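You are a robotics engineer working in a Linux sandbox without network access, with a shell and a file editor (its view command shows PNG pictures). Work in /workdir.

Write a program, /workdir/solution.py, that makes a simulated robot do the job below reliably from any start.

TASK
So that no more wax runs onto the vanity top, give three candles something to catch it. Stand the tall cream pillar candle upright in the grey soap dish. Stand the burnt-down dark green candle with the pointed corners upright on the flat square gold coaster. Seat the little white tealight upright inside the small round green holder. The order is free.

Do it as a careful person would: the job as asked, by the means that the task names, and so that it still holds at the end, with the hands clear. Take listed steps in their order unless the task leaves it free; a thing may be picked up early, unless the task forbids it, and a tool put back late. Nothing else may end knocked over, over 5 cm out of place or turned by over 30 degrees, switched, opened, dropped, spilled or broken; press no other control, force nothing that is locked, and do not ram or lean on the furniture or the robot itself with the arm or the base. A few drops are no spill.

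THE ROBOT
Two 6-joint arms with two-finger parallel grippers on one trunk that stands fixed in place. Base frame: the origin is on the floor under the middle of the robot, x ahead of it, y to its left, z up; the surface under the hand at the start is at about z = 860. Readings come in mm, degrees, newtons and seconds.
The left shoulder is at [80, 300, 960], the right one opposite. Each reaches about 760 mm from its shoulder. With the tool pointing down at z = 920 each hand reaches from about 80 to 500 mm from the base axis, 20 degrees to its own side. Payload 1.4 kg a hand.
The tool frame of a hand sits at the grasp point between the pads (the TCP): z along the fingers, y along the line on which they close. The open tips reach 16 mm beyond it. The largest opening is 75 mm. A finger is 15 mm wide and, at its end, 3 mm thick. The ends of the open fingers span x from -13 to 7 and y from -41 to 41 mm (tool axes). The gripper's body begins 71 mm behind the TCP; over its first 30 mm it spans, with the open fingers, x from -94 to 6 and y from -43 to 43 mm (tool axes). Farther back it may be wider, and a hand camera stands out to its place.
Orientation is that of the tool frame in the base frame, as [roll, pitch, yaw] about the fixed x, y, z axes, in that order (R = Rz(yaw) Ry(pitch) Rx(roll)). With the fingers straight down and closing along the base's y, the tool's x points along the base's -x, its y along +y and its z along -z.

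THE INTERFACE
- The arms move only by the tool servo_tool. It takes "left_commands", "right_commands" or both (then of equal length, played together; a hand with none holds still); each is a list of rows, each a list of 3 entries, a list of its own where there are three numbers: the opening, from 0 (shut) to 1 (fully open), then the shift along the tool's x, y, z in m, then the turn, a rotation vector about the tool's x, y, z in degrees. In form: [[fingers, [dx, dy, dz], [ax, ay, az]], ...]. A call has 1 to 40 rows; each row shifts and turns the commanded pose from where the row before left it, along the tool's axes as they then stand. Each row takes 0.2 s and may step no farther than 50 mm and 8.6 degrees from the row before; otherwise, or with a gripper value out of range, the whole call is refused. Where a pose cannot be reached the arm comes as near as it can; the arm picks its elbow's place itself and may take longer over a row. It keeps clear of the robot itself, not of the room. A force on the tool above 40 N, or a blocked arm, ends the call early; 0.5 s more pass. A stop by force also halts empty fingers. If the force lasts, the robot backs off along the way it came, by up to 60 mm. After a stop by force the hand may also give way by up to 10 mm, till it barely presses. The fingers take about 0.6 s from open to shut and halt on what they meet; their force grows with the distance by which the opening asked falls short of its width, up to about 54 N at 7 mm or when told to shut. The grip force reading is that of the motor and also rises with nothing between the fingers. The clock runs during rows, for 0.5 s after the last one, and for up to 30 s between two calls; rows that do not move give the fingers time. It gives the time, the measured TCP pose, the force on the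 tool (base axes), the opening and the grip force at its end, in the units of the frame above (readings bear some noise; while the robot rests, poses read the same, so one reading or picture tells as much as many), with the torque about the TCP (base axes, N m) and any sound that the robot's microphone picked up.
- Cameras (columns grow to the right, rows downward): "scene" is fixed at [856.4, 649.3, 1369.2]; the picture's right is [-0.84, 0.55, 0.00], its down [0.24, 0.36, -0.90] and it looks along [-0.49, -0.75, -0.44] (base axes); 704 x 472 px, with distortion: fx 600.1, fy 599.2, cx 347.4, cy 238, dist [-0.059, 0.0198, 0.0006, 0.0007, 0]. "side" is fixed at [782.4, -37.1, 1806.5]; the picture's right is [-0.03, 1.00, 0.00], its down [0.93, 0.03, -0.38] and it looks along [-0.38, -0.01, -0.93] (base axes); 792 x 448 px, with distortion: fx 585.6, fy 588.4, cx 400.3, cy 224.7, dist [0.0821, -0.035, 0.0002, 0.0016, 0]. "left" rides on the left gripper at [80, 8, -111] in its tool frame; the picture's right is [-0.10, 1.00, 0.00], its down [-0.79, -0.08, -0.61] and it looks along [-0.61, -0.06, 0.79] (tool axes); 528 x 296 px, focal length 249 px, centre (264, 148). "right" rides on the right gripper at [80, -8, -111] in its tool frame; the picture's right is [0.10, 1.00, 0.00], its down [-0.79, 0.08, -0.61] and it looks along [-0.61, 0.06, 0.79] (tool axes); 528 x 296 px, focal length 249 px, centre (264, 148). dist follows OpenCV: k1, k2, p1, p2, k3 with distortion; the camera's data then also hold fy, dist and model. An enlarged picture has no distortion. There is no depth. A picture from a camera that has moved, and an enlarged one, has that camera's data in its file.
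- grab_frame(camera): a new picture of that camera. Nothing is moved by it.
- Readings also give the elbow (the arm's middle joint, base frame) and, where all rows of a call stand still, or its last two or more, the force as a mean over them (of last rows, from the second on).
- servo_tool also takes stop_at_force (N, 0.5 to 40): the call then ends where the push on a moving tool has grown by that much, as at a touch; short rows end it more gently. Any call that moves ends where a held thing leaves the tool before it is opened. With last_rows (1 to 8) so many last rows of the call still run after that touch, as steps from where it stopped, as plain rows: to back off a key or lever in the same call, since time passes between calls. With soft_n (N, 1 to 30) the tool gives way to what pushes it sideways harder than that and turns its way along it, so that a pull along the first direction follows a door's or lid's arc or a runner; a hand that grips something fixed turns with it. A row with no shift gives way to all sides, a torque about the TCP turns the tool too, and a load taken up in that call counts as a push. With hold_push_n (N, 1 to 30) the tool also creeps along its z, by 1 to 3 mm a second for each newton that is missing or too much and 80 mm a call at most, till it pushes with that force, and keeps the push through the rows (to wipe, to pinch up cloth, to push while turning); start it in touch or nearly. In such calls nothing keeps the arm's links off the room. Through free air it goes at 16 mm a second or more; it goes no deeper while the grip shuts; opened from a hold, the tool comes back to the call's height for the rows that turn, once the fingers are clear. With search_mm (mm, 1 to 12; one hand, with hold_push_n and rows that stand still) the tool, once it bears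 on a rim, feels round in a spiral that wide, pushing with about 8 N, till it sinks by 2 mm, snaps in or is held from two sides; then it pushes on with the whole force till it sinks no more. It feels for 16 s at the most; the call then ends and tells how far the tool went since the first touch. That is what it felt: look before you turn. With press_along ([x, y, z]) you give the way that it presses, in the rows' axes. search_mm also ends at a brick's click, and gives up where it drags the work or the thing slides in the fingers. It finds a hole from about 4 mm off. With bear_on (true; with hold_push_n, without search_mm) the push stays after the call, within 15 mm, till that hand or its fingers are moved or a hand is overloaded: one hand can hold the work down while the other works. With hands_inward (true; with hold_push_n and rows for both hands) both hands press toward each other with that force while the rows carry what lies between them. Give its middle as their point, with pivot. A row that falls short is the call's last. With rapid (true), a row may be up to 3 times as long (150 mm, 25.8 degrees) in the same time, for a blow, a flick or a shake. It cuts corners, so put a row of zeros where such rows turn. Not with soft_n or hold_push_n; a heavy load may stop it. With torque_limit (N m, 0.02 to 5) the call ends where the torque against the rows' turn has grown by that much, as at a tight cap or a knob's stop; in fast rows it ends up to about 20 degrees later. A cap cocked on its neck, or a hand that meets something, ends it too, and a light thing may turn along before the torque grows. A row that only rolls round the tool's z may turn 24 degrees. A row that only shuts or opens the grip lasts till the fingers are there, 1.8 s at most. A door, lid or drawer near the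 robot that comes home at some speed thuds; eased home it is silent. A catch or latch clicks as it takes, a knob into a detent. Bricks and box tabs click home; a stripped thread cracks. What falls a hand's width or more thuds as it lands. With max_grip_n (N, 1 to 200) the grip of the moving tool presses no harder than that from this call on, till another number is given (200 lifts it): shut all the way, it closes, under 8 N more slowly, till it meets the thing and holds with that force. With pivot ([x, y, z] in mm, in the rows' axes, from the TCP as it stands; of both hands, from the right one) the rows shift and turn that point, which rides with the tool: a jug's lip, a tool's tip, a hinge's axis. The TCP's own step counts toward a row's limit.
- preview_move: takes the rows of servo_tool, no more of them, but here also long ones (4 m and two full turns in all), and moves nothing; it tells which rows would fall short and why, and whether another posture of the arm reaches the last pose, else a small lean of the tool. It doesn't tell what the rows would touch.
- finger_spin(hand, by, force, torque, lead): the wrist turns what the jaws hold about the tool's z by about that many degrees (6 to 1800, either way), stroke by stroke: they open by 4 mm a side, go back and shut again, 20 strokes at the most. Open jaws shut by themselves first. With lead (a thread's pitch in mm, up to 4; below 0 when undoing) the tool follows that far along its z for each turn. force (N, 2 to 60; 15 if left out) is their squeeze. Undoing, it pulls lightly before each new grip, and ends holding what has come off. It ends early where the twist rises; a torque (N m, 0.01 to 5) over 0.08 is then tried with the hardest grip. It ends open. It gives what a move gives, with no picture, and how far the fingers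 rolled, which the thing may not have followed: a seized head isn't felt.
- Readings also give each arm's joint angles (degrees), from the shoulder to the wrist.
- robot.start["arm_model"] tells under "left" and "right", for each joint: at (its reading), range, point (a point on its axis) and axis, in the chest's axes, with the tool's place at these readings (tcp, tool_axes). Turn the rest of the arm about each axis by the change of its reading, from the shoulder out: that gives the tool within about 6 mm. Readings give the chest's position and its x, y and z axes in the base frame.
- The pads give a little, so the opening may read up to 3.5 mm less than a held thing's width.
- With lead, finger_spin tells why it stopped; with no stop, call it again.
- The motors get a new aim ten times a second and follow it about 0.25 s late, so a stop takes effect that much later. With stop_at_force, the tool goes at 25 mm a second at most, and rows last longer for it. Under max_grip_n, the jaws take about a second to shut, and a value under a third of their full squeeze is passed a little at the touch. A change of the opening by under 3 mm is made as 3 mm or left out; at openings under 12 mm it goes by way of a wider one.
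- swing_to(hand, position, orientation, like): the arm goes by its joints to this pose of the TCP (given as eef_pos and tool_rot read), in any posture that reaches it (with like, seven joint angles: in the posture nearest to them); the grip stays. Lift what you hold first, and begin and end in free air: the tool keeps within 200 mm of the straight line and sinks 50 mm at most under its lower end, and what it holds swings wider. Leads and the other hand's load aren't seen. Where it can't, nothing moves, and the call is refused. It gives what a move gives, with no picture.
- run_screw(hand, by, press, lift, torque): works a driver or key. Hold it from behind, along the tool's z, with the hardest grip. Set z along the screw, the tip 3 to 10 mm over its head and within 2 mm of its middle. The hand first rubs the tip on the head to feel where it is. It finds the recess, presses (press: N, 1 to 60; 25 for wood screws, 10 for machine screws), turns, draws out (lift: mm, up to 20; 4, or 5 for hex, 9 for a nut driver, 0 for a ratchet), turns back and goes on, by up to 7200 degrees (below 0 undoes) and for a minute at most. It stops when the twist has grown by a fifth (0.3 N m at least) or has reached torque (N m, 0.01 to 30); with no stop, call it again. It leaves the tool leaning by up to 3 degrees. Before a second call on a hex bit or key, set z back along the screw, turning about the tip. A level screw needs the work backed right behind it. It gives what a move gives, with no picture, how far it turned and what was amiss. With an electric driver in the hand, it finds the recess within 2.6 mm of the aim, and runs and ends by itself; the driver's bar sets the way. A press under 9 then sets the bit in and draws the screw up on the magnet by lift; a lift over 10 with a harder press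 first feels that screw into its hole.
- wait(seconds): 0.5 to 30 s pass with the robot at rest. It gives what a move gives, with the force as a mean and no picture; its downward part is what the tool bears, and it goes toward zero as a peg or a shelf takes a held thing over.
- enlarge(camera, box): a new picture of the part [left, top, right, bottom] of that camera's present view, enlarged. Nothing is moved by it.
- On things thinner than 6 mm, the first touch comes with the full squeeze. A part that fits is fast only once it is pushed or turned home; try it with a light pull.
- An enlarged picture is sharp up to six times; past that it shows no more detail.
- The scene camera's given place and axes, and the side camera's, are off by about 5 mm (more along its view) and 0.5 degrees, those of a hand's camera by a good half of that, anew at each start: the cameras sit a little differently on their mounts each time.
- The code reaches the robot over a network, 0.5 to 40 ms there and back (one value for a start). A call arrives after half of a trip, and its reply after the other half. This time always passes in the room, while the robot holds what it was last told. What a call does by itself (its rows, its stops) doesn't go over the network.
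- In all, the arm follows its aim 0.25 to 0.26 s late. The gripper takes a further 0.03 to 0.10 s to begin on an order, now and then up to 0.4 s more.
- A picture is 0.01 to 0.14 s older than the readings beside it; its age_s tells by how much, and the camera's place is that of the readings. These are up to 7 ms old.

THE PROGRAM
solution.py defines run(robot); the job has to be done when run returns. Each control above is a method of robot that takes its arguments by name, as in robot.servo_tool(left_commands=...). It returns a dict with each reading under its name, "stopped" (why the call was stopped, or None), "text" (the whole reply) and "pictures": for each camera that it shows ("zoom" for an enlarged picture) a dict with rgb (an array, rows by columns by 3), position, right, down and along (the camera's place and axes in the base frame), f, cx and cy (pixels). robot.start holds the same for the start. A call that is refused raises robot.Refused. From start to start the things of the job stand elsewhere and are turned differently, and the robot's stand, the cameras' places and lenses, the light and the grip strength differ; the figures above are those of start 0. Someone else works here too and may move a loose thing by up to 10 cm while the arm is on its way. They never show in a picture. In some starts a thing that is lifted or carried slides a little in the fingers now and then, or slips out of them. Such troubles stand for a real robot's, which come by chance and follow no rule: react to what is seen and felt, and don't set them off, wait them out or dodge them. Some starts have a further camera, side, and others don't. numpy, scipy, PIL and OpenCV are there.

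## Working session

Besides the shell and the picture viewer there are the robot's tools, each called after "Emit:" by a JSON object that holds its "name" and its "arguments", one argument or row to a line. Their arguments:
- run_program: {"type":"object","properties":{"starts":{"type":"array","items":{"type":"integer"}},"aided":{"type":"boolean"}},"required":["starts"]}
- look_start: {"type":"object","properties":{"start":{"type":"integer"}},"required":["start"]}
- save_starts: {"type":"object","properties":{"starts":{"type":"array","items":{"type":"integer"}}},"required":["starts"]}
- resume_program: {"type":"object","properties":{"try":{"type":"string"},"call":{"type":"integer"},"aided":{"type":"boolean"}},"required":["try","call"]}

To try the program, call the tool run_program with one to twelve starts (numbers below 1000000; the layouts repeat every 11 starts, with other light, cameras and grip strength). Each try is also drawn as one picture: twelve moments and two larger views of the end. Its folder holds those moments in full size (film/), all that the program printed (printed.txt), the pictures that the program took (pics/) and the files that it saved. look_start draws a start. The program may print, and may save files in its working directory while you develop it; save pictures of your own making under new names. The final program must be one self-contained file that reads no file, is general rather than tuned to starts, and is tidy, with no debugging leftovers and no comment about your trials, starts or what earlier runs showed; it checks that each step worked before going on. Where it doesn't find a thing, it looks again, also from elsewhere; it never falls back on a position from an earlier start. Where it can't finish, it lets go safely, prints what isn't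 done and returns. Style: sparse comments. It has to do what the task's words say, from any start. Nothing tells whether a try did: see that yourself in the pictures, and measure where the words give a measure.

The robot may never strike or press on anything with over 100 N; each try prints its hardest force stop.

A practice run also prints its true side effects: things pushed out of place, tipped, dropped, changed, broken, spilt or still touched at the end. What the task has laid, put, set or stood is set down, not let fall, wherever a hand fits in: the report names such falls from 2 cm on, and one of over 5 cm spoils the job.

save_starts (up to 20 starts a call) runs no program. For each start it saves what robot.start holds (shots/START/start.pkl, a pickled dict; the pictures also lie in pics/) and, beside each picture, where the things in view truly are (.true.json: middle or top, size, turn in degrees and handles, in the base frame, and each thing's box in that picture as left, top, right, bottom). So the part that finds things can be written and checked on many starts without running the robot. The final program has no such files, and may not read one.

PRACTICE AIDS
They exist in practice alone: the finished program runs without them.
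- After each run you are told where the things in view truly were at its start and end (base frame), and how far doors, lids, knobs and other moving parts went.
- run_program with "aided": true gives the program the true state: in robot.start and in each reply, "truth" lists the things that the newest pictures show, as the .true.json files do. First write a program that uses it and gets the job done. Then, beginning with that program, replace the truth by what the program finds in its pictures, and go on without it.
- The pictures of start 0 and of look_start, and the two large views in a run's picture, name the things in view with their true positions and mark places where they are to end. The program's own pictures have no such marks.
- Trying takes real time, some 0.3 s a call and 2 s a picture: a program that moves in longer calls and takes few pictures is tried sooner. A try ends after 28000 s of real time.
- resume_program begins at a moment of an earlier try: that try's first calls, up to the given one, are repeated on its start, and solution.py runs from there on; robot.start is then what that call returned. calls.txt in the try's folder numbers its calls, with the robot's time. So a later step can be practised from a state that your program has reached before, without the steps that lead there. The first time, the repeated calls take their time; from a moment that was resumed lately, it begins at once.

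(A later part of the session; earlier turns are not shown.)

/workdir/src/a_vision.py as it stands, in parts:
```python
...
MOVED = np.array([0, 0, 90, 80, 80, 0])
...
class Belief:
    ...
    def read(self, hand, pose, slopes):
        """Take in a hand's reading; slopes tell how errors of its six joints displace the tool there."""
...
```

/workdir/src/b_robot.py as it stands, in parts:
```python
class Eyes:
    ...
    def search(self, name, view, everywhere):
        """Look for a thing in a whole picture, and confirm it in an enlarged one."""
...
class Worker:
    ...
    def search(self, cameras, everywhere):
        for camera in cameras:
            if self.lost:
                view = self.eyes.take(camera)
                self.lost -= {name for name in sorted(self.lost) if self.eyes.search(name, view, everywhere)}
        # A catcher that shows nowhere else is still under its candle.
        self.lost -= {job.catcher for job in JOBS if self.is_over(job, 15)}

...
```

```bash
cd /workdir/dev; cat > tr.py <<'E'
import sys,glob,re
d=glob.glob('/workdir/runs/'+sys.argv[1])[0];L=open(d+'/trace.txt').read().split('\n')
def short(l):
    l=re.sub(r'\s+',' ',l).replace('[ ','[').replace(' ]',']').replace('see ','').replace(' tilt 0','')
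    l=re.sub(r'miss \[\S+ \S+ \S+ ','miss [',l);l=re.sub(r' F \[.*',' ',l) if 'F' not in sys.argv else l
    return l[:190]
if len(sys.argv)==2:
    for i,l in enumerate(L):
        if re.search('TROUBLE|MOVED|HANDOFF|search|^joints|TEXT|# attempt|# plan|Trace',l) and not ('search' in l and i<45): print(i,short(l)[:150])
else:
    a=next(i for i,l in enumerate(L) if re.search(sys.argv[2],l)) if not sys.argv[2].isdigit() else int(sys.argv[2])
    for i in range(a,min(len(L),a+int(sys.argv[3]))):
        if len(sys.argv)<5 or sys.argv[4]=='F' or re.search(sys.argv[4],L[i]): print(i,short(L[i]))
E
python tr.py 009_start6 '# line_up right green' 48; for s in 2 3 9 6; do echo == $s; python tr.py 009_start$s; done
```

```text
189 # line_up right green candle -0.5798656729962285
190  t91 c128 green scene q0.94 c0.66 k0.8 ok [540.6 -165.4 886.3] yaw-1 lean1.3 d1.4 err [2.4 6.9 3.3] tilt 5 
191  t92 c128 coaste scene q0.86 c0.70 k0.4 ok [542.8 -167.8 860.] yaw0 lean0.1 d5.2 err [2.8 2.2 -0.] 
192  t93 c129 green right q0.79 c0.96 k0.9 ok [540.2 -168.1 884.9] yaw-1 lean1.3 d0.4 err [2.2 4.2 1.9] tilt 5 H [-0.8 0.2 -1. -7.6 2.4 4.9]
193  t94 c129 coaste right q0.95 c0.62 k0.3 ok [543.1 -167.8 860.] yaw0 lean0.1 d0.3 err [3.1 2.2 -0.] H [-0.9 0.2 -1. -7.4 2.2 4.3]
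194  c130 112s mv r n4 at [543.3 -166.1 910.] miss [2. 0.7 14.2] lead [3.8 -0.6 9.7] gap 59.1 31.7 
195  c131 113s mv r n3 at [541.9 -166.9 899.] miss [0.5 -0.2 3.3] lead [2.6 -1. 1.2] gap 59.1 31.5 
196  c132 114s mv r n1 at [540.7 -169.2 894.7] miss [-0.8 -2.5 -0.9] lead [2.3 -0.9 -0.8] gap 59.1 31.4 
197  c133 115s mv r n1 at [540.2 -167.6 894.2] miss [-1.3 -1. -1.4] lead [2.8 0.6 -0.2] gap 59.1 31.3 
198  c134 115s mv r n1 at [540.3 -166.9 894.1] miss [-1.2 -0.2 -1.5] lead [3.5 1.2 0.6] gap 59.1 31.8 
199  c135 116s mv r n1 at [541.9 -166.6 895.1] miss [0.4 0.1 -0.5] lead [4.2 1.3 1.5] gap 59.1 31.5 
200  t95 c136 green scene q0.88 c0.65 k0.9 ok [544.7 -168.3 870.5] yaw-1 lean0.3 d1.8 err [2.6 5.6 2.5] tilt 4 
201  t96 c136 coaste scene q0.96 c0.60 k0.1 ok [542.6 -168.1 860.] yaw-0 lean0.1 d0.3 err [2.6 1.9 -0.] 
202  t97 c137 green right q0.74 c0.96 k0.9 ok [544.1 -168.5 870.5] yaw-1 lean0.3 d0.4 err [2. 5.3 2.5] tilt 4 H [-0.8 0.2 -0.9 -8.8 1.2 4.9]
203  t98 c137 coaste right q0.91 c0.53 k0.2 ok [542.7 -167.9 860.] yaw-0 lean0.1 d0.3 err [2.7 2.1 -0.] H [-1. 0.2 -0.8 -7.7 -0.2 4.7]
204  c138 119s mv r n1 at [541.6 -167.8 894.8] miss [0.4 -1.1 -0.6] lead [4.2 1.2 1.7] gap 59.1 31.8 
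205  c139 119s mv r n1 at [541.1 -166.8 895.] miss [-0.1 -0. -0.4] lead [3.9 1.8 2.] gap 59.1 31.4 
206  t99 c140 green scene q0.84 c0.66 k0.9 ok [543. -167.9 869.6] yaw-1 lean0.3 d0.4 err [1.9 4.1 1.6] tilt 3 
207  t100 c140 coaste scene q0.95 c0.59 k0.0 ok [542.4 -167.9 860.] yaw-0 lean0.1 d0.3 err [2.4 2.1 -0.] 
208  t101 c141 green right q0.72 c0.96 k0.9 ok [542.4 -168. 869.3] yaw-1 lean0.2 d0.3 err [1.3 3.9 1.3] tilt 3 H [-0.9 0.2 -0.8 -8. -0.2 5.3]
209  t102 c141 coaste right q0.89 c0.54 k0.1 ok [542.5 -167.8 860.] yaw-0 lean0.1 d0.2 err [2.5 2.2 -0.] H [-0.9 0.2 -0.7 -7.6 -0.5 4.9]
210 # lower right [542.5 -167.8 860.]
211  c142 122s mv r n3 at [542. -166.2 891.7] miss [1. 0.4 3.1] lead [4.2 1.9 2.4] gap 59.1 31.2 
212  c143 123s mv r n3 at [543.7 -165.7 890.2] miss [2.7 1. 4.7] lead [3.6 1.6 0.5] gap 59.1 31.7 
213  c144 124s mv r n2 at [544.5 -165.6 890.] miss [3.4 1.1 4.5] lead [2. 1. -2.3] gap 59.1 31.5 
214  c145 125s mv r n2 at [544.6 -166.6 889.6] miss [3.5 0.1 4.1] lead [-0.1 0.3 -5.] gap 59.1 31.1 
215  c146 126s mv r n2 at [544.6 -166.3 889.2] miss [3.6 0.4 3.7] lead [-2.2 0.3 -7.4] gap 59.1 31.6 
216  c147 126s mv r n2 at [544.5 -166.3 889.2] miss [3.5 0.4 3.7] lead [-4.4 0. -9.6] gap 59.1 31.6 
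217  c148 128s mv r n2 at [544.2 -165.9 889.2] miss [3.2 0.8 3.7] lead [-6.5 -0.2 -11.8] gap 59.1 31.5 
218  t103 c149 green scene q0.82 c0.66 k0.9 ok [546.7 -166.9 862.8] yaw-0 lean1.1 d1.2 err [1.2 3.4 -0.3] tilt 3 
219  t104 c149 coaste scene q0.66 c0.46 k0.0 ok [542.3 -168.5 860.] yaw-0 lean0.1 d0.8 err [2.3 1.5 -0.] 
220  t105 c150 coaste right q0.87 c0.56 k0.1 ok [542.6 -168.4 860.] yaw-0 lean0.1 d0.4 err [2.6 1.6 -0.] H [-0.8 0.4 -0.7 -8. -1.2 4.5]
221  t106 c150 green right q0.75 c0.96 k0.9 ok [546.1 -167.2 863.] yaw-1 lean0.5 d0.8 err [1. 3. -0.] tilt 3 H [-0.7 0.4 -0.7 -8. -1. 5.]
222 # let_go right green candle
223 # withdraw right green candle
224  c151 130s mv r n3 at [539.9 -166.6 883.1] miss [-1.7 0.5 -2.4] lead [-6.5 -0.2 -11.8] gap 75.0 0.1 
225  c152 131s mv r n3 at [533. -169.1 880.] miss [-7. -2.6 -15.] lead [-4.8 -0.7 -9.4] gap 75.0 0.0 
226  c153 132s mv r n3 at [518. -167.9 900.] miss [2.8 0.1 -3.3] lead [-0.6 0.9 -0.4] gap 75.0 0.0 
227  c154 134s mv r n4 at [498.6 -165.6 926.4] miss [1. 1.4 -0.3] lead [-2.3 0.9 1.6] gap 75.0 0.2 
228  c155 135s mv r n3 at [479.2 -166.9 949.8] miss [-0.6 -0.9 -0.2] lead [-2.8 0.1 1.8] gap 75.0 0.0 
229  t107 c156 coaste right q0.87 c0.59 k0.1 ok [542.8 -168.5 860.] yaw0 lean0.1 d0.4 err [2.8 1.5 -0.] H [-0.7 0.4 -0.6 -8.8 0.3 3.2]
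230  t108 c156 green right q0.89 c1.00 k0.9 ok [547.7 -167.9 861.3] yaw-2 lean1.8 d1.8 err [3.1 2. -0.7] H [-0.8 0.4 -0.6 -8.6 0.3 3.]
231  c157 136s mv r n3 at [478.4 -166.2 951.8] miss [-0.6 -0.9 -0.4] lead [-2.8 0.1 1.8] gap 75.0 0.1 
232 # park right
233  c158 137s mv r n1 at [477.2 -167.1 955.7] miss [-1.4 -0.9 -6.] lead [0. 0. 0.] gap 75.0 0.1 
234  c159 140s mv r n9 at [304.6 -332.8 1069.] miss [-0.3 1.1 -2.7] lead [0. 0. 0.] gap 75.0 0.0 
235  t109 c160 green scene q0.83 c0.92 k0.8 ok [546.6 -168. 862.2] yaw-1 lean1.6 d1.4 err [2.1 1.8 0.2] 
236  t110 c160 coaste scene q0.72 c0.47 k0.1 ok [542.5 -169.3 860.] yaw-0 lean0.1 d0.8 err [2.5 0.7 -0.] 
== 2
42 # attempt pillar candle
43 # plan left -15.580424311908695 39
65  t40 c32 pillar left q0.69 c1.00 k0.9 ok HANDOFF [616.7 144.9 860.3] yaw-1 lean0.1 d0.2 err [-0.3 -2. 0.8] H [-1.7 -1.9 -1.5 5.6 -4.1 -1.1]
73  t42 c40 pillar left q0.98 c0.57 k0.9 ok HANDOFF [615.4 144.6 860.3] yaw-1 lean0.1 d0.1 err [-1.6 -2.4 0.8] H [-1.5 0.2 -2.2 2.5 -6.2 2.3]
181 # attempt green candle
182 # plan right 3.610662955119249 42
186  t102 c119 green scene q0.69 c1.00 k0.9 ok MOVED [607.5 0.4 859.8] yaw1 lean0.1 d20.3 err [-4.5 6.4 -0.2] 
195  t111 c121 green right q0.61 c1.00 k0.9 FAIL MOVED [607.5 0.4 859.8] yaw1 lean0.1 d0.0 err [-31.5 59.4 -0.2] 
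197  t112 c123 green right q0.60 c1.00 k0.9 FAIL MOVED [607.5 0.4 859.8] yaw1 lean0.1 d0.0 err [-31.5 59.4 -0.2] 
198  t113 c124 green scene q0.71 c0.89 k0.9 ok MOVED [637. -59.6 859.8] yaw3 lean0.1 d66.9 err [-2. -0.6 -0.2] 
201 # TROUBLE the green candle is no longer where it was
208  t116 c132 green right q0.67 c1.00 k0.9 FAIL HANDOFF [638.6 -57.8 859.8] yaw2 lean0.1 d0.0 err [-0.5 1.2 -0.2] 
232 # attempt green candle
233 # plan right 4.648371725520882 44
283  t161 c174 coaste right q0.58 c0.59 k0.3 FAIL HANDOFF [538.6 -118.3 859.7] yaw-0 lean0.2 d0.0 err [-1.4 1.7 -0.3] 
286  t163 c176 coaste right q0.74 c0.76 k0.4 ok HANDOFF [538.7 -118.3 859.7] yaw-0 lean0.2 d0.1 err [-1.3 1.7 -0.3] H [0.5 4.4 -1.3 16.1 -4.8 3.]
288  t164 c177 green scene q0.69 c0.78 k0.9 ok HANDOFF [542.1 -116.7 889.7] yaw2 lean1.6 d8.4 err [1.2 0.2 3.7] 
291  t167 c178 coaste right q0.79 c0.75 k0.4 ok HANDOFF [538.7 -118.5 859.7] yaw-0 lean0.2 d0.0 err [-1.3 1.5 -0.3] H [0.6 4.5 -1.4 15.9 -4.9 3.]
312  t177 c195 coaste right q0.94 c0.54 k0.2 ok HANDOFF [538.5 -118.8 859.7] yaw0 lean0.2 d0.0 err [-1.5 1.2 -0.3] H [0.2 4.8 -1.6 15.2 -7.9 3.8]
340  t190 c216 coaste right q0.66 c0.46 k0.1 FAIL HANDOFF [538.9 -118.3 859.7] yaw-0 lean0.2 d0.0 err [-1.1 1.7 -0.3] 
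422 # attempt tealight
423 # plan left -39.00250788915059 21
530  t294 c341 tealig left q0.57 c1.00 k0.7 FAIL HANDOFF [460.6 139.1 868.9] yaw25 lean0.4 d0.0 err [-1.3 1.1 1.4] 
563 joints left [0.1 0.4 -0.1 1. 0.8 1.2]
564 joints right [0.6 -0.3 0.1 3.8 0.3 -0.8]
== 3
42 # attempt pillar candle
43 # plan left -7.2286109269832375 36
179 # attempt green candle
180 # plan right 9.442332145972287 42
209  t118 c135 green right q0.86 c0.97 k0.9 ok MOVED [595.5 17. 862.5] yaw2 lean1.6 d3.2 err [-5.5 -2.9 1.4] tilt 2 H [0.4 0.4 -1.9 5.2 -3.5 2.4]
216  t119 c141 green scene q0.63 c0.67 k0.7 FAIL HANDOFF [584.6 14.2 883.8] yaw2 lean1.5 d0.0 err [-7.2 0.5 4.8] tilt 3 
234  t131 c154 green scene q0.77 c0.71 k0.8 ok HANDOFF [540.7 -118.5 884.5] yaw1 lean0.4 d5.6 err [-2.4 0.8 1.5] tilt 2 
237  t134 c155 coaste right q0.56 c0.74 k0.3 FAIL HANDOFF [537.9 -122.2 859.6] yaw-0 lean0.2 d0.0 err [-2.1 -2.2 -0.4] 
255  t142 c169 coaste right q0.89 c0.61 k0.2 ok HANDOFF [538.1 -122.3 859.6] yaw-0 lean0.2 d0.0 err [-1.9 -2.3 -0.4] H [-3.5 0.3 -3.9 1.6 -3.5 5.]
290 # attempt tealight
291 # plan left -38.306844380957294 15
437 joints left [-0.4 0.6 -0.4 3. -1. -0.5]
438 joints right [0.5 0. 0.4 0.7 0.9 -1.]
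== 9
39 # attempt pillar candle
40 # plan left -7.339137664202359 36
56  t36 c23 soap d left q0.95 c0.47 k0.9 ok HANDOFF [599.5 387.3 859.8] yaw50 lean0.1 d0.1 err [-5.5 -2.7 -0.2] H [1.1 2.2 -0.7 9.4 -2.3 0.7]
63  t39 c29 pillar left q0.67 c1.00 k0.9 FAIL HANDOFF [629.9 226.8 860.3] yaw-0 lean0.0 d0.0 err [-5.1 -3.2 0.8] 
66  t42 c32 pillar left q0.66 c1.00 k0.9 FAIL HANDOFF [630. 226.7 860.3] yaw-0 lean0.0 d0.0 err [-5. -3.3 0.8] 
168 # attempt green candle
169 # plan right 7.337891649391452 54
199  t113 c122 green right q0.59 c0.94 k0.4 FAIL MOVED [644.4 17.2 859.8] yaw7 lean0.2 d0.0 err [-5.6 -0.6 -0.2] tilt 1 
206  t114 c128 green scene q0.91 c0.80 k0.7 ok HANDOFF [637.9 9.1 883.3] yaw3 lean2.2 d5.8 err [-4.8 -2.9 -0.7] tilt 2 
209  t117 c130 green right q0.78 c0.95 k0.5 ok MOVED [633.4 9.6 883.7] yaw-4 lean2.2 d4.1 err [-7.6 -2.8 -0.3] tilt 2 H [2. 1. 2.6 6.3 -2.6 0.4]
210 # TROUBLE the coaster is out of this grip's reach
253 # attempt green candle
254 # plan right 1.403568824801031 54
278  t151 c166 green right q0.88 c1.00 k1.0 ok HANDOFF [637.1 12.7 860.2] yaw-0 lean1.6 d0.0 err [-4.8 -1.4 0.2] H [-2.6 1.9 1.4 4.5 -0.4 -0.1]
308  TEXT ["right joints allow a turn about the tool's z of: [190.0, -50.0]", 'stopped in row 4 (right hand): the held thing left the tool; the commanded 
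309 # TROUBLE the right arm stopped: stopped in row 4 (right hand): the held thing left the tool; the commanded pose is now the measured one
340 # attempt tealight
341 # plan right 20.686290762366102 33
357  t195 c209 green right q0.75 c0.93 k0.8 ok HANDOFF [574.9 -114.4 862.5] yaw60 lean1.8 d0.2 err [-3. -1.1 0.4] H [-1.2 0.7 0.9 -1.5 -0.1 -2.5]
360  t197 c211 tealig right q1.00 c1.00 k1.0 ok HANDOFF [452.6 -151.4 859.9] yaw-4 lean0.3 d0.0 err [-1.4 -1.4 0.4] H [-1.9 0.7 1.6 2.3 1.4 -1.1]
498 # attempt green candle
499 # plan right 58.91197472348027 30
517  t286 c304 tealig right q0.76 c1.00 k0.9 ok HANDOFF [492.3 90.1 868.7] yaw16 lean0.9 d0.0 err [-1.7 0. 1.2] H [0.2 0.7 1.6 -8.5 9.2 -3.3]
518  t287 c304 holder right q0.85 c1.00 k0.9 ok HANDOFF [491.8 90.6 860.4] yaw-12 lean0.2 d0.0 err [-2.2 -0.5 0.4] H [-0.6 0.4 2. 1.1 3.4 -5.1]
544  t293 c328 green scene q0.64 c0.87 k0.7 FAIL HANDOFF [569.6 -126. 886.6] yaw59 lean1.9 d0.0 err [-2.9 -5. 4.6] tilt 1 
577  t311 c350 green right q0.77 c1.00 k0.7 ok MOVED [585.8 -122.1 863.3] yaw-2 lean4.1 d5.2 err [-8.1 0.3 0.2] tilt 2 H [-0.8 1.1 2. 0.8 1.2 2.8]
592  t317 c360 green scene q0.84 c0.69 k0.8 ok HANDOFF [593.7 -113.1 878.5] yaw1 lean1.0 d6.9 err [-0.2 4.3 2.5] tilt 4 
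646  t345 c391 green side q0.74 c1.00 k0.7 ok MOVED [590.8 -122.5 863.1] yaw0 lean0.6 d4.5 err [-1. 0.7 1.1] 
660 joints left [-0.5 0.3 0.3 0.8 -1.1 0.]
661 joints right [-0.5 0.4 -0.3 0.4 -1.7 1.2]
== 6
13  t4 c10 green scene q0.60 c1.00 k0.6 FAIL MOVED [609.1 -35. 860.] yaw162 lean0.0 d0.0 err [9.1 -3. 0.] 
34 # attempt pillar candle
35 # plan left -15.707133498924884 33
135 # attempt green candle
136 # plan right -0.5801000258053683 40
169  t80 c112 green scene q0.74 c0.68 k0.8 ok HANDOFF [590.2 -29.2 881.3] yaw-1 lean2.7 d4.5 err [0.8 8.1 2.3] tilt 1 
171  search coaster scene False
173  search coaster left True
177  search coaster scene False
179  search coaster left True
249 # attempt tealight
250 # plan right 17.499097854272204 15
391 joints left [-0.6 0.1 -0.3 0.6 -0.6 -2.2]
392 joints right [-0.4 0.1 0.1 -1.3 -1.9 -1.]
```

```bash
cd /workdir; cat src/a_vision.py
```

```text
"""Stand three candles in their catchers.

Known shapes are fitted to outlines in the pictures. One Kalman filter holds the poses of the
things, the cameras and the hands, so that each look also corrects the arms' readings.
Lengths are in mm, angles in degrees; poses are 4 x 4 matrices.
"""
import itertools
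from collections import namedtuple

import cv2
import numpy as np
from scipy.spatial import ConvexHull

TABLE = 860.0
AREA = np.array([[240.0, -450.0], [790.0, 520.0]])
HANDS = ("left", "right")
UP = np.array([0.0, 0.0, 1.0])
norm = np.linalg.norm


# ---------------------------------------------------------------- geometry

def rot(vector):
    return cv2.Rodrigues(np.radians(np.asarray(vector, float)))[0]


def turn_of(R):
    return np.degrees(cv2.Rodrigues(np.ascontiguousarray(R[:3, :3]))[0].ravel())


def frame(R, p):
    T = np.eye(4)
    T[:3, :3], T[:3, 3] = R, p
    return T


def inverse(T):
    return frame(T[:3, :3].T, -T[:3, :3].T @ T[:3, 3])


def apply(T, points):
    return points @ T[:3, :3].T + T[:3, 3]


def nudge(T, step):
    """Turn a pose about its own origin by step[:3] and shift it by step[3:], in its parent's axes."""
    return frame(rot(step[:3]) @ T[:3, :3], T[:3, 3] + step[3:])


def step_between(A, B):
    return np.r_[turn_of(B[:3, :3] @ A[:3, :3].T), B[:3, 3] - A[:3, 3]]


def shifted(T, shift):
    return frame(T[:3, :3], T[:3, 3] + shift)


def lean_of(T):
    return np.degrees(np.arccos(np.clip(T[2, 2], -1, 1)))


def heading(vector):
    return np.degrees(np.arctan2(vector[1], vector[0]))


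def wrap(angle, period=360):
    return (angle + period / 2) % period - period / 2


def tool_pose(reply, hand):
    roll, pitch, yaw = reply[hand + "_tool_rot"]
    return frame(rot([0, 0, yaw]) @ rot([0, pitch, 0]) @ rot([roll, 0, 0]), reply[hand + "_eef_pos"])


def camera_pose(picture):
    u, _, vt = np.linalg.svd(np.array([picture[k] for k in ("right", "down", "along")], float).T)
    return frame(u @ vt, picture["position"])


# ---------------------------------------------------------------- shapes

def ring(a, b, corner, z, n=12):
    """Points round a level rectangle of half sides a and b with rounded corners."""
    arcs = []
    for k, (sx, sy) in enumerate([(1, 1), (-1, 1), (-1, -1), (1, -1)]):
        t = np.radians(90 * k + np.linspace(0, 90, n + 1))
        arcs.append(np.c_[sx * (a - corner) + corner * np.cos(t),
                          sy * (b - corner) + corner * np.sin(t), np.full(n + 1, z)])
    return np.vstack(arcs)


def circle(radius, z, n=12):
    return ring(radius, radius, radius, z, n)


def box(xs, ys, zs):
    return np.array(list(itertools.product(xs, ys, zs)), float)


def wall(*rings):
    """Convex pieces of the hollow body that lies between these rings."""
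    loops = np.stack(rings, 1)
    return [np.vstack(pair) for pair in zip(loops, np.roll(loops, -1, 0)) if norm(pair[0] - pair[1]) > 1]


def burnt_candle():
    """A square body with wax run down one face and a pointed horn at each corner."""
    parts = [np.vstack([ring(29.2, 29, 6, 0.6, 3), ring(29.4, 29.1, 6, 12, 3), ring(27.3, 27.6, 1.8, 24.2, 3)]),
             np.vstack([box((-9.3, 13.9), (-31.7,), (0.6, 12.5)), box((-9.3, 13.9), (-27,), (0.6, 22.5))])]
    for sides, foot, waist, radius, tip, height in (((1, 1), (12, 18.1), (20.7, 18.7), 6.6, (20.3, 18.2), 46.2),
                                                    ((-1, 1), (16.7, 13), (19.3, 19.9), 6.5, (18.5, 18.2), 53.7),
                                                    ((-1, -1), (22.6, 19.1), (19.6, 18.1), 8, (19, 18.4), 62.9),
                                                    ((1, -1), (10.8, 13.1), (20.3, 19.9), 3.9, (21.5, 20), 40.1)):
        half = np.array(foot) / 2
        parts.append(np.vstack([ring(*half, 2, 23.7, 2) + [*(27.7 - half), 0],
                                circle(radius, (23.7 + height) / 2, 2) + [*waist, 0],
                                circle(2.2, height - 2, 2) + [*tip, 0],
                                circle(0.8, height, 2) + [*tip, 0]]) * [*sides, 1])
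    return [part + [0, 1.3, 0] for part in parts]


class Shape:
    """Convex parts whose joint outline shows in a picture, and convex solids that hide other things.

    colour gives the log-odds that a pixel is this thing's, as a quadratic in the picture's tones.
    period is the turn after which it looks the same (0: round); slack is the model's error.
    """

    def __init__(self, parts, colour, period=0, slack=0.3, solids=None):
        self.parts, self.colour, self.period, self.slack = parts, colour, period, slack
        self.solids = parts if solids is None else solids
        self.planes = [ConvexHull(s).equations for s in self.solids]
        self.own_planes = [ConvexHull(p).equations for p in parts] if len(parts) > 1 else []
        self.points = np.vstack(self.solids)
        self.radius = norm(self.points[:, :2], axis=1).max()
        self.height = self.points[:, 2].max()
        seen = np.vstack(parts)
        self.middle = (seen.min(0) + seen.max(0)) / 2

    def squeezed(self, axis, share):
        squeeze = np.eye(3) - share * np.outer(axis, axis)
        return Shape([p @ squeeze for p in self.parts], self.colour, self.period, self.slack,
                     [s @ squeeze for s in self.solids])


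def fingers(gap):
    tip = np.vstack([box((-5.7, 6.7), (0, 2.7), (15.7,)), box((-25.4, 6.7), (0, 7.4), (-11.4,))])
    root = np.vstack([tip[4:], box((-80, 6.4), (6, 26), (-55,))])
    parts = [(p + [0, gap / 2, 0]) * [1, side, 1] for side in (1, -1) for p in (tip, root)]
    body = box((-94, 12), (-70, 70), (-55, -101))
    return Shape(parts, (-7.7, -9.5, -0.8, 9.9, -5.5, -0.6, -0.8, -5.2, -0.8, -3.4), solids=parts + [body])


SHAPES = {
    "pillar candle": Shape(
        [np.vstack([circle(33.2, 0), circle(34.1, 1), circle(34.1, 114.1), circle(33, 115.3)])],
        (-7.3, 0.9, -12.3, 11.4, -0.6, 1.4, 1.7, -5.1, 5.5, -3.6),
        solids=[np.vstack([circle(34, 0, 4), circle(34, 115.5, 4)])]),
    "soap dish": Shape(
        [np.vstack([ring(53.9, 36.5, 24.5, 2.6), ring(59.3, 40.8, 25, 14), ring(62.2, 44.6, 25, 23.4)])],
        (-8.4, -9.9, 2.1, 11.5, -4.3, 0.1, 3.7, -8.6, 1.3, -2.7), period=180, slack=0.5,
        solids=wall(ring(53, 35, 22.7, 0, 2), ring(62.3, 44.8, 25, 23.5, 2), ring(59, 41.5, 22, 23.5, 2))),
    "green candle": Shape(
        burnt_candle(),
        (-5.2, -20.6, 2.1, 11.0, -11.4, 2.4, 10.7, -0.5, -1.2, -4.2), period=360, slack=0.7),
    "coaster": Shape(
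        [box((-32, 32), (-32, 32), (2,))],
        (-5.2, 17.2, 0.8, -0.4, 0.0, 1.2, 0.7, -11.0, 3.4, -3.5), period=90,
        solids=[box((-32, 32), (-32, 32), (0, 2))]),
    "tealight": Shape(
        [circle(19, 16)],
        (-10.8, -1.0, -0.3, 10.4, 0.7, 2.4, 1.8, -6.0, 0.6, -2.3),
        solids=[np.vstack([circle(19, 0, 4), circle(19, 16, 4)])]),
    "holder": Shape(
        [np.vstack([circle(28.5, 1.4), circle(29, 2.4), circle(30, 26)])],
        (-8.2, -2.8, 13.4, 7.2, -4.7, -2.7, 5.6, -5.4, 0.9, -3.3), slack=0.4,
        solids=wall(circle(29, 0, 3), circle(29.9, 26, 3), circle(22.3, 26, 3), circle(22, 0, 3))),
}


def ray_hits(eye, points, planes, limit):
    """Whether the rays from eye enter a convex solid before limit times their way to the points."""
    start = planes[:, :3] @ eye + planes[:, 3]
    rate = (points - eye) @ planes[:, :3].T
    t = -start / np.where(abs(rate) < 1e-9, 1e-9, rate)
    enter = np.where(rate < 0, t, 0).max(1)
    return enter < np.minimum(np.where(rate >= 0, t, np.inf).min(1), limit)


# ---------------------------------------------------------------- pictures

def sample(image, pixels):
    grid = (pixels.reshape(-1, pixels.shape[-2], 2) - 0.5).astype(np.float32)
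    values = cv2.remap(image, grid, None, cv2.INTER_LINEAR, borderMode=cv2.BORDER_REPLICATE)
    return values.reshape(pixels.shape[:-1] + image.shape[2:])


class View:
    """One picture with its lens. Points are given in the camera's axes."""

    def __init__(self, camera, picture):
        self.camera = camera
        self.focal = np.array([picture["f"], picture.get("fy", picture["f"])], float)
        self.centre = np.array([picture["cx"], picture["cy"]], float)
        self.distortion = picture.get("dist", (0, 0, 0, 0, 0))
        rgb = np.asarray(picture["rgb"], np.float32)
        self.size = np.array(rgb.shape[1::-1])
        self.rgb = cv2.GaussianBlur(rgb, (0, 0), 0.8)
        red, green, blue = np.moveaxis(np.log(self.rgb + 8), 2, 0)
        tones = np.dstack([green, green - red, blue - (red + green) / 2])
        olive = (tones[..., 2] < -0.33) & (abs(tones[..., 1]) < 0.25) & (green < 5.2)
        # Tones are brightness, greenness and blueness against the top's; clipped white has no cast.
        self.tones = tones - (np.median(tones[olive], 0) if olive.mean() > 0.03 else (4.8, -0.02, -0.48))
        self.tones[self.rgb.min(2) > 240] = 0.7, 0.02, 0.46

    def pixels(self, points):
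        x, y = np.moveaxis(np.clip(points[..., :2] / np.maximum(points[..., 2:], 1), -3, 3), -1, 0)
        k1, k2, p1, p2, _ = self.distortion
        r2 = x * x + y * y
        k = 1 + k1 * np.minimum(r2, 1) + k2 * np.minimum(r2, 1) ** 2
        bent = np.stack([x * k + 2 * p1 * x * y + p2 * (r2 + 2 * x * x),
                         y * k + 2 * p2 * x * y + p1 * (r2 + 2 * y * y)], -1)
        return bent * self.focal + self.centre

    def shows(self, pixels, margin=3):
        return ((pixels > margin) & (pixels < self.size - margin)).all(-1)

    def likeness(self, shape):
        terms = itertools.combinations_with_replacement([1, *np.moveaxis(self.tones * (1, 10, 5), 2, 0)], 2)
        odds = sum(weight * a * b for weight, (a, b) in zip(shape.colour, terms))
        return (0.5 + 0.5 * np.tanh(odds / 2)).astype(np.float32)

    def outline(self, shape, pose, count):
        """Points on the shape's outline, in its own axes, and their outward normals in the picture."""
        eye = inverse(pose)[:3, 3]
        points, normals = [], []
        for index, part in enumerate(shape.parts):
            flat = self.pixels(apply(pose, part))
            order = cv2.convexHull(flat.astype(np.float32), returnPoints=False)[:, 0]
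            corners = part[order]
            sides = np.roll(flat[order], -1, 0) - flat[order]
            lengths = norm(sides, axis=1) + 1e-9
            ends = np.cumsum(lengths)
            if index == 0:
                spacing = ends[-1] / count
            along = np.arange(spacing / 2, ends[-1], spacing)
            k = np.searchsorted(ends, along)
            share = 1 - (ends[k] - along) / lengths[k]
            on = corners[k] + share[:, None] * (np.roll(corners, -1, 0)[k] - corners[k])
            out = sides[k, ::-1] * [1, -1] / lengths[k, None]
            beside = on + np.c_[out, np.zeros(len(k))] @ pose[:3, :3] * 0.3
            free = np.ones(len(k), bool)
            for other, planes in enumerate(shape.own_planes):
                if other != index:
                    free &= ~ray_hits(eye, beside, planes, np.inf)
            points.append(on[free])
            normals.append(out[free])
        return np.vstack(points), np.vstack(normals)

    def edges(self, like, pixels, normals, reach, scale):
        """The most likely edge along each normal: its offset in pixels, and how clear it is (0 to 1)."""
        offsets = np.linspace(-reach, reach, 2 * int(max(12, 1.5 * reach)) + 1)
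        n = normals[:, None]
        line = pixels[:, None] + offsets[:, None] * n
        half, side = max(0.7, 0.25 * scale), max(2.0, 0.8 * scale)
        inner, outer = sample(self.rgb, line - half * n), sample(self.rgb, line + half * n)
        jump = norm(inner - outer, axis=-1)
        contrast = jump / ((inner + outer).mean(-1) / 2 + 40)
        fits = (0.1 + sample(like, line - side * n)) * (1.15 - sample(like, line + side * n))
        peak = np.zeros_like(jump, bool)
        peak[:, 1:-1] = (jump[:, 1:-1] > jump[:, :-2]) & (jump[:, 1:-1] >= jump[:, 2:])
        score = peak * np.sqrt(np.minimum(contrast, 0.5)) * fits * np.exp(-0.5 * (offsets / reach) ** 2)
        rows, k = np.arange(len(line)), score.argmax(1).clip(1, len(offsets) - 2)
        a, b, c = jump[rows, k - 1], jump[rows, k], jump[rows, k + 1]
        fine = np.clip((c - a) / (2 * np.maximum(2 * b - a - c, 1e-6)), -0.5, 0.5)
        clear = peak[rows, k] * np.clip(contrast[rows, k] / 0.06 - 0.5, 0, 1) * np.minimum(1, 7 * fits[rows, k])
        return offsets[k] + fine * (offsets[1] - offsets[0]), clear


# ---------------------------------------------------------------- estimation

# Spreads of a pose: turn about x, y, z, then shift along them.
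STANDING = np.array([0.15, 0.15, 20, 25, 25, 0.25])
MOVED = np.array([0, 0, 90, 80, 80, 0])
SET_DOWN = np.array([4, 4, 6, 10, 10, 3])
GRIPPED = np.array([0.7, 1.5, 2, 1.5, 0.7, 1.5])
SLID = np.array([3, 10, 3, 10, 1.5, 10])
ASTRAY = np.array([1.5, 1.5, 1.5, 8, 8, 8])
BLUR = np.array([0.3, 0.3, 0.4, 0.3, 0.3, 0.3])
NONE = np.zeros(6)

Match = namedtuple("Match", "names step points normals targets weights scale quality cover colour")


class Belief:
    """Poses with one joint covariance. A hand's pose is the error of its reading, in the tool's axes."""

    def __init__(self, names):
        self.slot = {name: 6 * k + np.arange(6) for k, name in enumerate(names)}
        self.cov = np.zeros((6 * len(names),) * 2)
        self.pose, self.parent, self.reading, self.slopes, self.mount = {}, {}, {}, {}, {}
        self.shapes = dict(SHAPES)

    def put(self, name, pose, spread, parent=None):
        self.cov[self.slot[name], :] = self.cov[:, self.slot[name]] = 0
        self.pose[name], self.parent[name] = pose, parent
        self.loosen(name, spread)

    def loosen(self, name, spread):
        self.cov[self.slot[name], self.slot[name]] += np.square(spread)

    def read(self, hand, pose, slopes):
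        """Take in a hand's reading; slopes tell how errors of its six joints displace the tool there."""
        step = step_between(self.reading.get(hand, pose), pose)
        change, joints = slopes - self.slopes.get(hand, 0), hand + " joints"
        spread = np.eye(len(self.cov))
        spread[np.ix_(self.slot[hand], self.slot[joints])] = change
        self.cov = spread @ self.cov @ spread.T
        self.pose[hand] = nudge(self.pose[hand], change @ step_between(np.eye(4), self.pose[joints]))
        self.loosen(hand, np.sqrt(norm(step[:3]) / 30 + norm(step[3:]) / 200) * np.repeat([0.5, 2.0], 3))
        self.reading[hand], self.slopes[hand] = pose, slopes

    def world(self, name, steps=None):
        pose = self.pose[name]
        if steps and name in steps:
            step = steps[name].copy()
            if name in SHAPES and not SHAPES[name].period:
                step[:3] -= pose[:3, 2] * (step[:3] @ pose[:3, 2])
            pose = nudge(pose, step)
        if name in self.reading:
            return self.reading[name] @ pose
        return self.world(self.parent[name], steps) @ pose if self.parent[name] else pose

    def eye(self, camera, steps=None):
        return self.world(camera, steps) @ self.mount.get(camera, np.eye(4))

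    def seen_from(self, camera, names, step=NONE):
        """The pose of names[0] in the camera's axes, once the names are nudged by step."""
        steps = dict(zip(names, step.reshape(-1, 6)))
        return inverse(self.eye(camera, steps)) @ self.world(names[0], steps)

    def prior(self, names, loose, spread):
        """The covariance of these poses as one picture shows them, with one of them loosened."""
        index = np.concatenate([self.slot[name] for name in names])
        more = [np.square(spread) * (name == loose) + np.square(BLUR) * (name == names[0]) for name in names]
        return self.cov[np.ix_(index, index)] + np.diag(np.concatenate(more))

    def hidden(self, name, camera, points):
        """Which points, in the camera's axes, lie behind another thing or a hand."""
        eye = self.eye(camera)
        out = np.zeros(len(points), bool)
        for other, shape in self.shapes.items():
            if other != name and other in self.pose:
                local = inverse(self.world(other)) @ eye
                ends = apply(local, points)
                limit = 1 - 2 / norm(points, axis=1)
                for planes in shape.planes:
                    out |= ray_hits(local[:3, 3], ends, planes, limit)
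        return out

    def solve(self, view, match, prior, step, rounds, softness=None):
        """Gauss-Newton steps on matched edges; gives the step, its covariance and the cost."""
        def offsets(s):
            pose = self.seen_from(view.camera, match.names, s)
            return ((view.pixels(apply(pose, match.points)) - match.targets) * match.normals).sum(1)

        slack = self.shapes[match.names[0]].slack * match.scale
        sigma = np.hypot(0.6 * slack, 0.3)
        # The last unknown is the outline's common offset, by which blur and model errors swell it.
        stiffness = np.linalg.inv(np.pad(prior, (0, 1)) + np.diag(np.r_[0 * step, (0.5 * sigma) ** 2]))
        x = np.r_[step, 0]
        for _ in range(rounds):
            now = offsets(x[:-1])
            slope = np.array([(offsets(x[:-1] + e) - now) / 1e-3 for e in np.eye(len(step)) * 1e-3]
                             + [np.ones(len(now))]).T
            now = now + x[-1]
            weights = match.weights / sigma ** 2 / (1 + (now / (softness or 1.5 * sigma)) ** 2)
            cov = np.linalg.inv(stiffness + slope.T @ (slope * weights[:, None]))
            x = x - cov @ (stiffness @ x + slope.T @ (weights * now))
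        cost = x @ stiffness @ x + match.weights @ ((offsets(x[:-1]) + x[-1]) / sigma).clip(-6, 6) ** 2
        return x[:-1], cov[:-1, :-1], cost

    def match(self, name, view, like, start, freedom):
        """Draw the shape's outline onto the edges, beginning at the step start."""
        shape = self.shapes[name]
        names = list(dict.fromkeys(filter(None, (name, self.parent[name], view.camera))))
        prior = self.prior(names, name, freedom)
        step = np.r_[start, np.zeros(len(prior) - 6)]
        for reach in (6, 4.2, 3, 1.8, 1.2, 0.9, None):
            pose = self.seen_from(view.camera, names, step)
            if apply(pose, np.vstack(shape.parts))[:, 2].min() < 20:
                return None
            scale = view.focal[0] / apply(pose, shape.middle)[2]
            tolerance = np.hypot(1.3 * shape.slack * scale, 0.6)
            span = max(reach * scale, 2 * tolerance) if reach else 4 * tolerance
            points, normals = view.outline(shape, pose, 80)
            total = len(points)
            pixels = view.pixels(apply(pose, points))
            visible = view.shows(pixels) & ~self.hidden(name, view.camera, apply(pose, points))
            if name not in SHAPES:
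                visible &= points[:, 2] > -45
            if visible.sum() < 0.25 * total:
                return None
            points, normals, pixels = points[visible], normals[visible], pixels[visible]
            offsets, clear = view.edges(like, pixels, normals, span, scale)
            colour = sample(like, pixels - max(2.5, 2.5 * scale) * normals).mean()
            good = clear * (abs(offsets) < tolerance)
            match = Match(names, step, points, normals, pixels + offsets[:, None] * normals,
                          (clear if reach else clear * (abs(offsets) < 2 * tolerance)) * 14 / total,
                          scale, good.mean(), len(points) / total, colour)
            if reach:
                step = self.solve(view, match, prior, step, 2, 0.3 * span)[0]
        return match

    def explain(self, view, match):
        """What to loosen so that a match fits: nothing, a hand's pose, or the thing's."""
        name = match.names[0]
        options = [(0, None, NONE), (25, name, SLID if self.parent[name] else MOVED)]
        options += [(10, hand, ASTRAY) for hand in HANDS if hand in match.names]
        costs = [odds + self.solve(view, match, self.prior(match.names, loose, spread), match.step, 5, 1e3)[2]
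                 for odds, loose, spread in options]
        return options[np.argmin(costs)][1:]

    def absorb(self, view, match, loose=None, spread=NONE):
        prior = self.prior(match.names, loose, spread)
        step = self.solve(view, match, prior, match.step, 5, 1e3)[0]
        step, cov, _ = self.solve(view, match, prior, step, 2)
        if loose:
            self.loosen(loose, spread)
        gain = self.cov[:, np.concatenate([self.slot[name] for name in match.names])] @ np.linalg.inv(prior)
        self.cov = self.cov - gain @ (prior - cov) @ gain.T
        self.cov = (self.cov + self.cov.T) / 2
        change = gain @ step
        self.pose = {name: nudge(pose, change[self.slot[name]]) for name, pose in self.pose.items()}

    def covered(self, name, view):
        """A mask of the pixels that the hands and what they hold take up."""
        mask = np.zeros(view.size[::-1], np.float32)
        for other, shape in self.shapes.items():
            if other != name and self.parent.get(other):
                pose = inverse(self.eye(view.camera)) @ self.world(other)
                for solid in shape.solids:
                    if apply(pose, solid)[:, 2].min() > 0:
                        hull = cv2.convexHull(view.pixels(apply(pose, solid)).astype(np.float32))
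                        cv2.fillConvexPoly(mask, hull.astype(np.int32), 1)
        return mask

    def scan(self, name, view, like, area, rotations, height, count):
        """The poses over an area of the top at which the shape's outline best parts its colour from others."""
        shape, to_camera = self.shapes[name], inverse(self.eye(view.camera))
        free = 1 - self.covered(name, view)

        def best_near(centre, R, pitch):
            spots = box(np.arange(-6, 7) * pitch, np.arange(-6, 7) * pitch, (0,)) + centre
            middles = apply(to_camera, spots + R @ shape.middle)
            keep = view.shows(view.pixels(middles), -20) & (middles[:, 2] > shape.radius + 40)
            keep &= ((spots[:, :2] >= area[0]) & (spots[:, :2] <= area[1])).all(1)
            if not keep.any():
                return -1, None
            spots, gap = spots[keep], max(2.0, 0.8 * pitch * view.focal[0] / middles[keep, 2].mean())
            points, normals = view.outline(shape, to_camera @ frame(R, spots.mean(0)), 32)
            pixels = view.pixels(apply(to_camera, spots[:, None] + points @ R.T))
            inner, outer = pixels - gap * normals, pixels + gap * normals
            weights = view.shows(pixels) * sample(free, inner) * sample(free, outer)
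            core = sample(like, 0.6 * pixels + 0.4 * pixels.mean(1, keepdims=True))
            gains = 0.7 * sample(like, inner) + 0.3 * core - sample(like, outer)
            scores = (weights * gains).sum(1) / np.maximum(weights.sum(1), 0.6 * len(points))
            return scores.max(), frame(R, spots[scores.argmax()])

        def distinct(found, most):
            poses = []
            for score, pose in sorted(found, key=lambda f: -f[0]):
                if score > 0.1 and len(poses) < most and all(
                        norm(s[3:]) > 15 or norm(s[:3]) > 40 for s in (step_between(pose, p) for p in poses)):
                    poses.append(pose)
            return poses

        pitch = 3 + shape.radius / 12
        tiles = itertools.product(*(np.arange(a + 6 * pitch, b + 6 * pitch, 13 * pitch) for a, b in area.T))
        rough = distinct([best_near((x, y, height), rotations[0], pitch) for x, y in tiles], count)
        return distinct([best_near(pose[:3, 3], R, 0.45 * pitch) for pose in rough for R in rotations], count)
```

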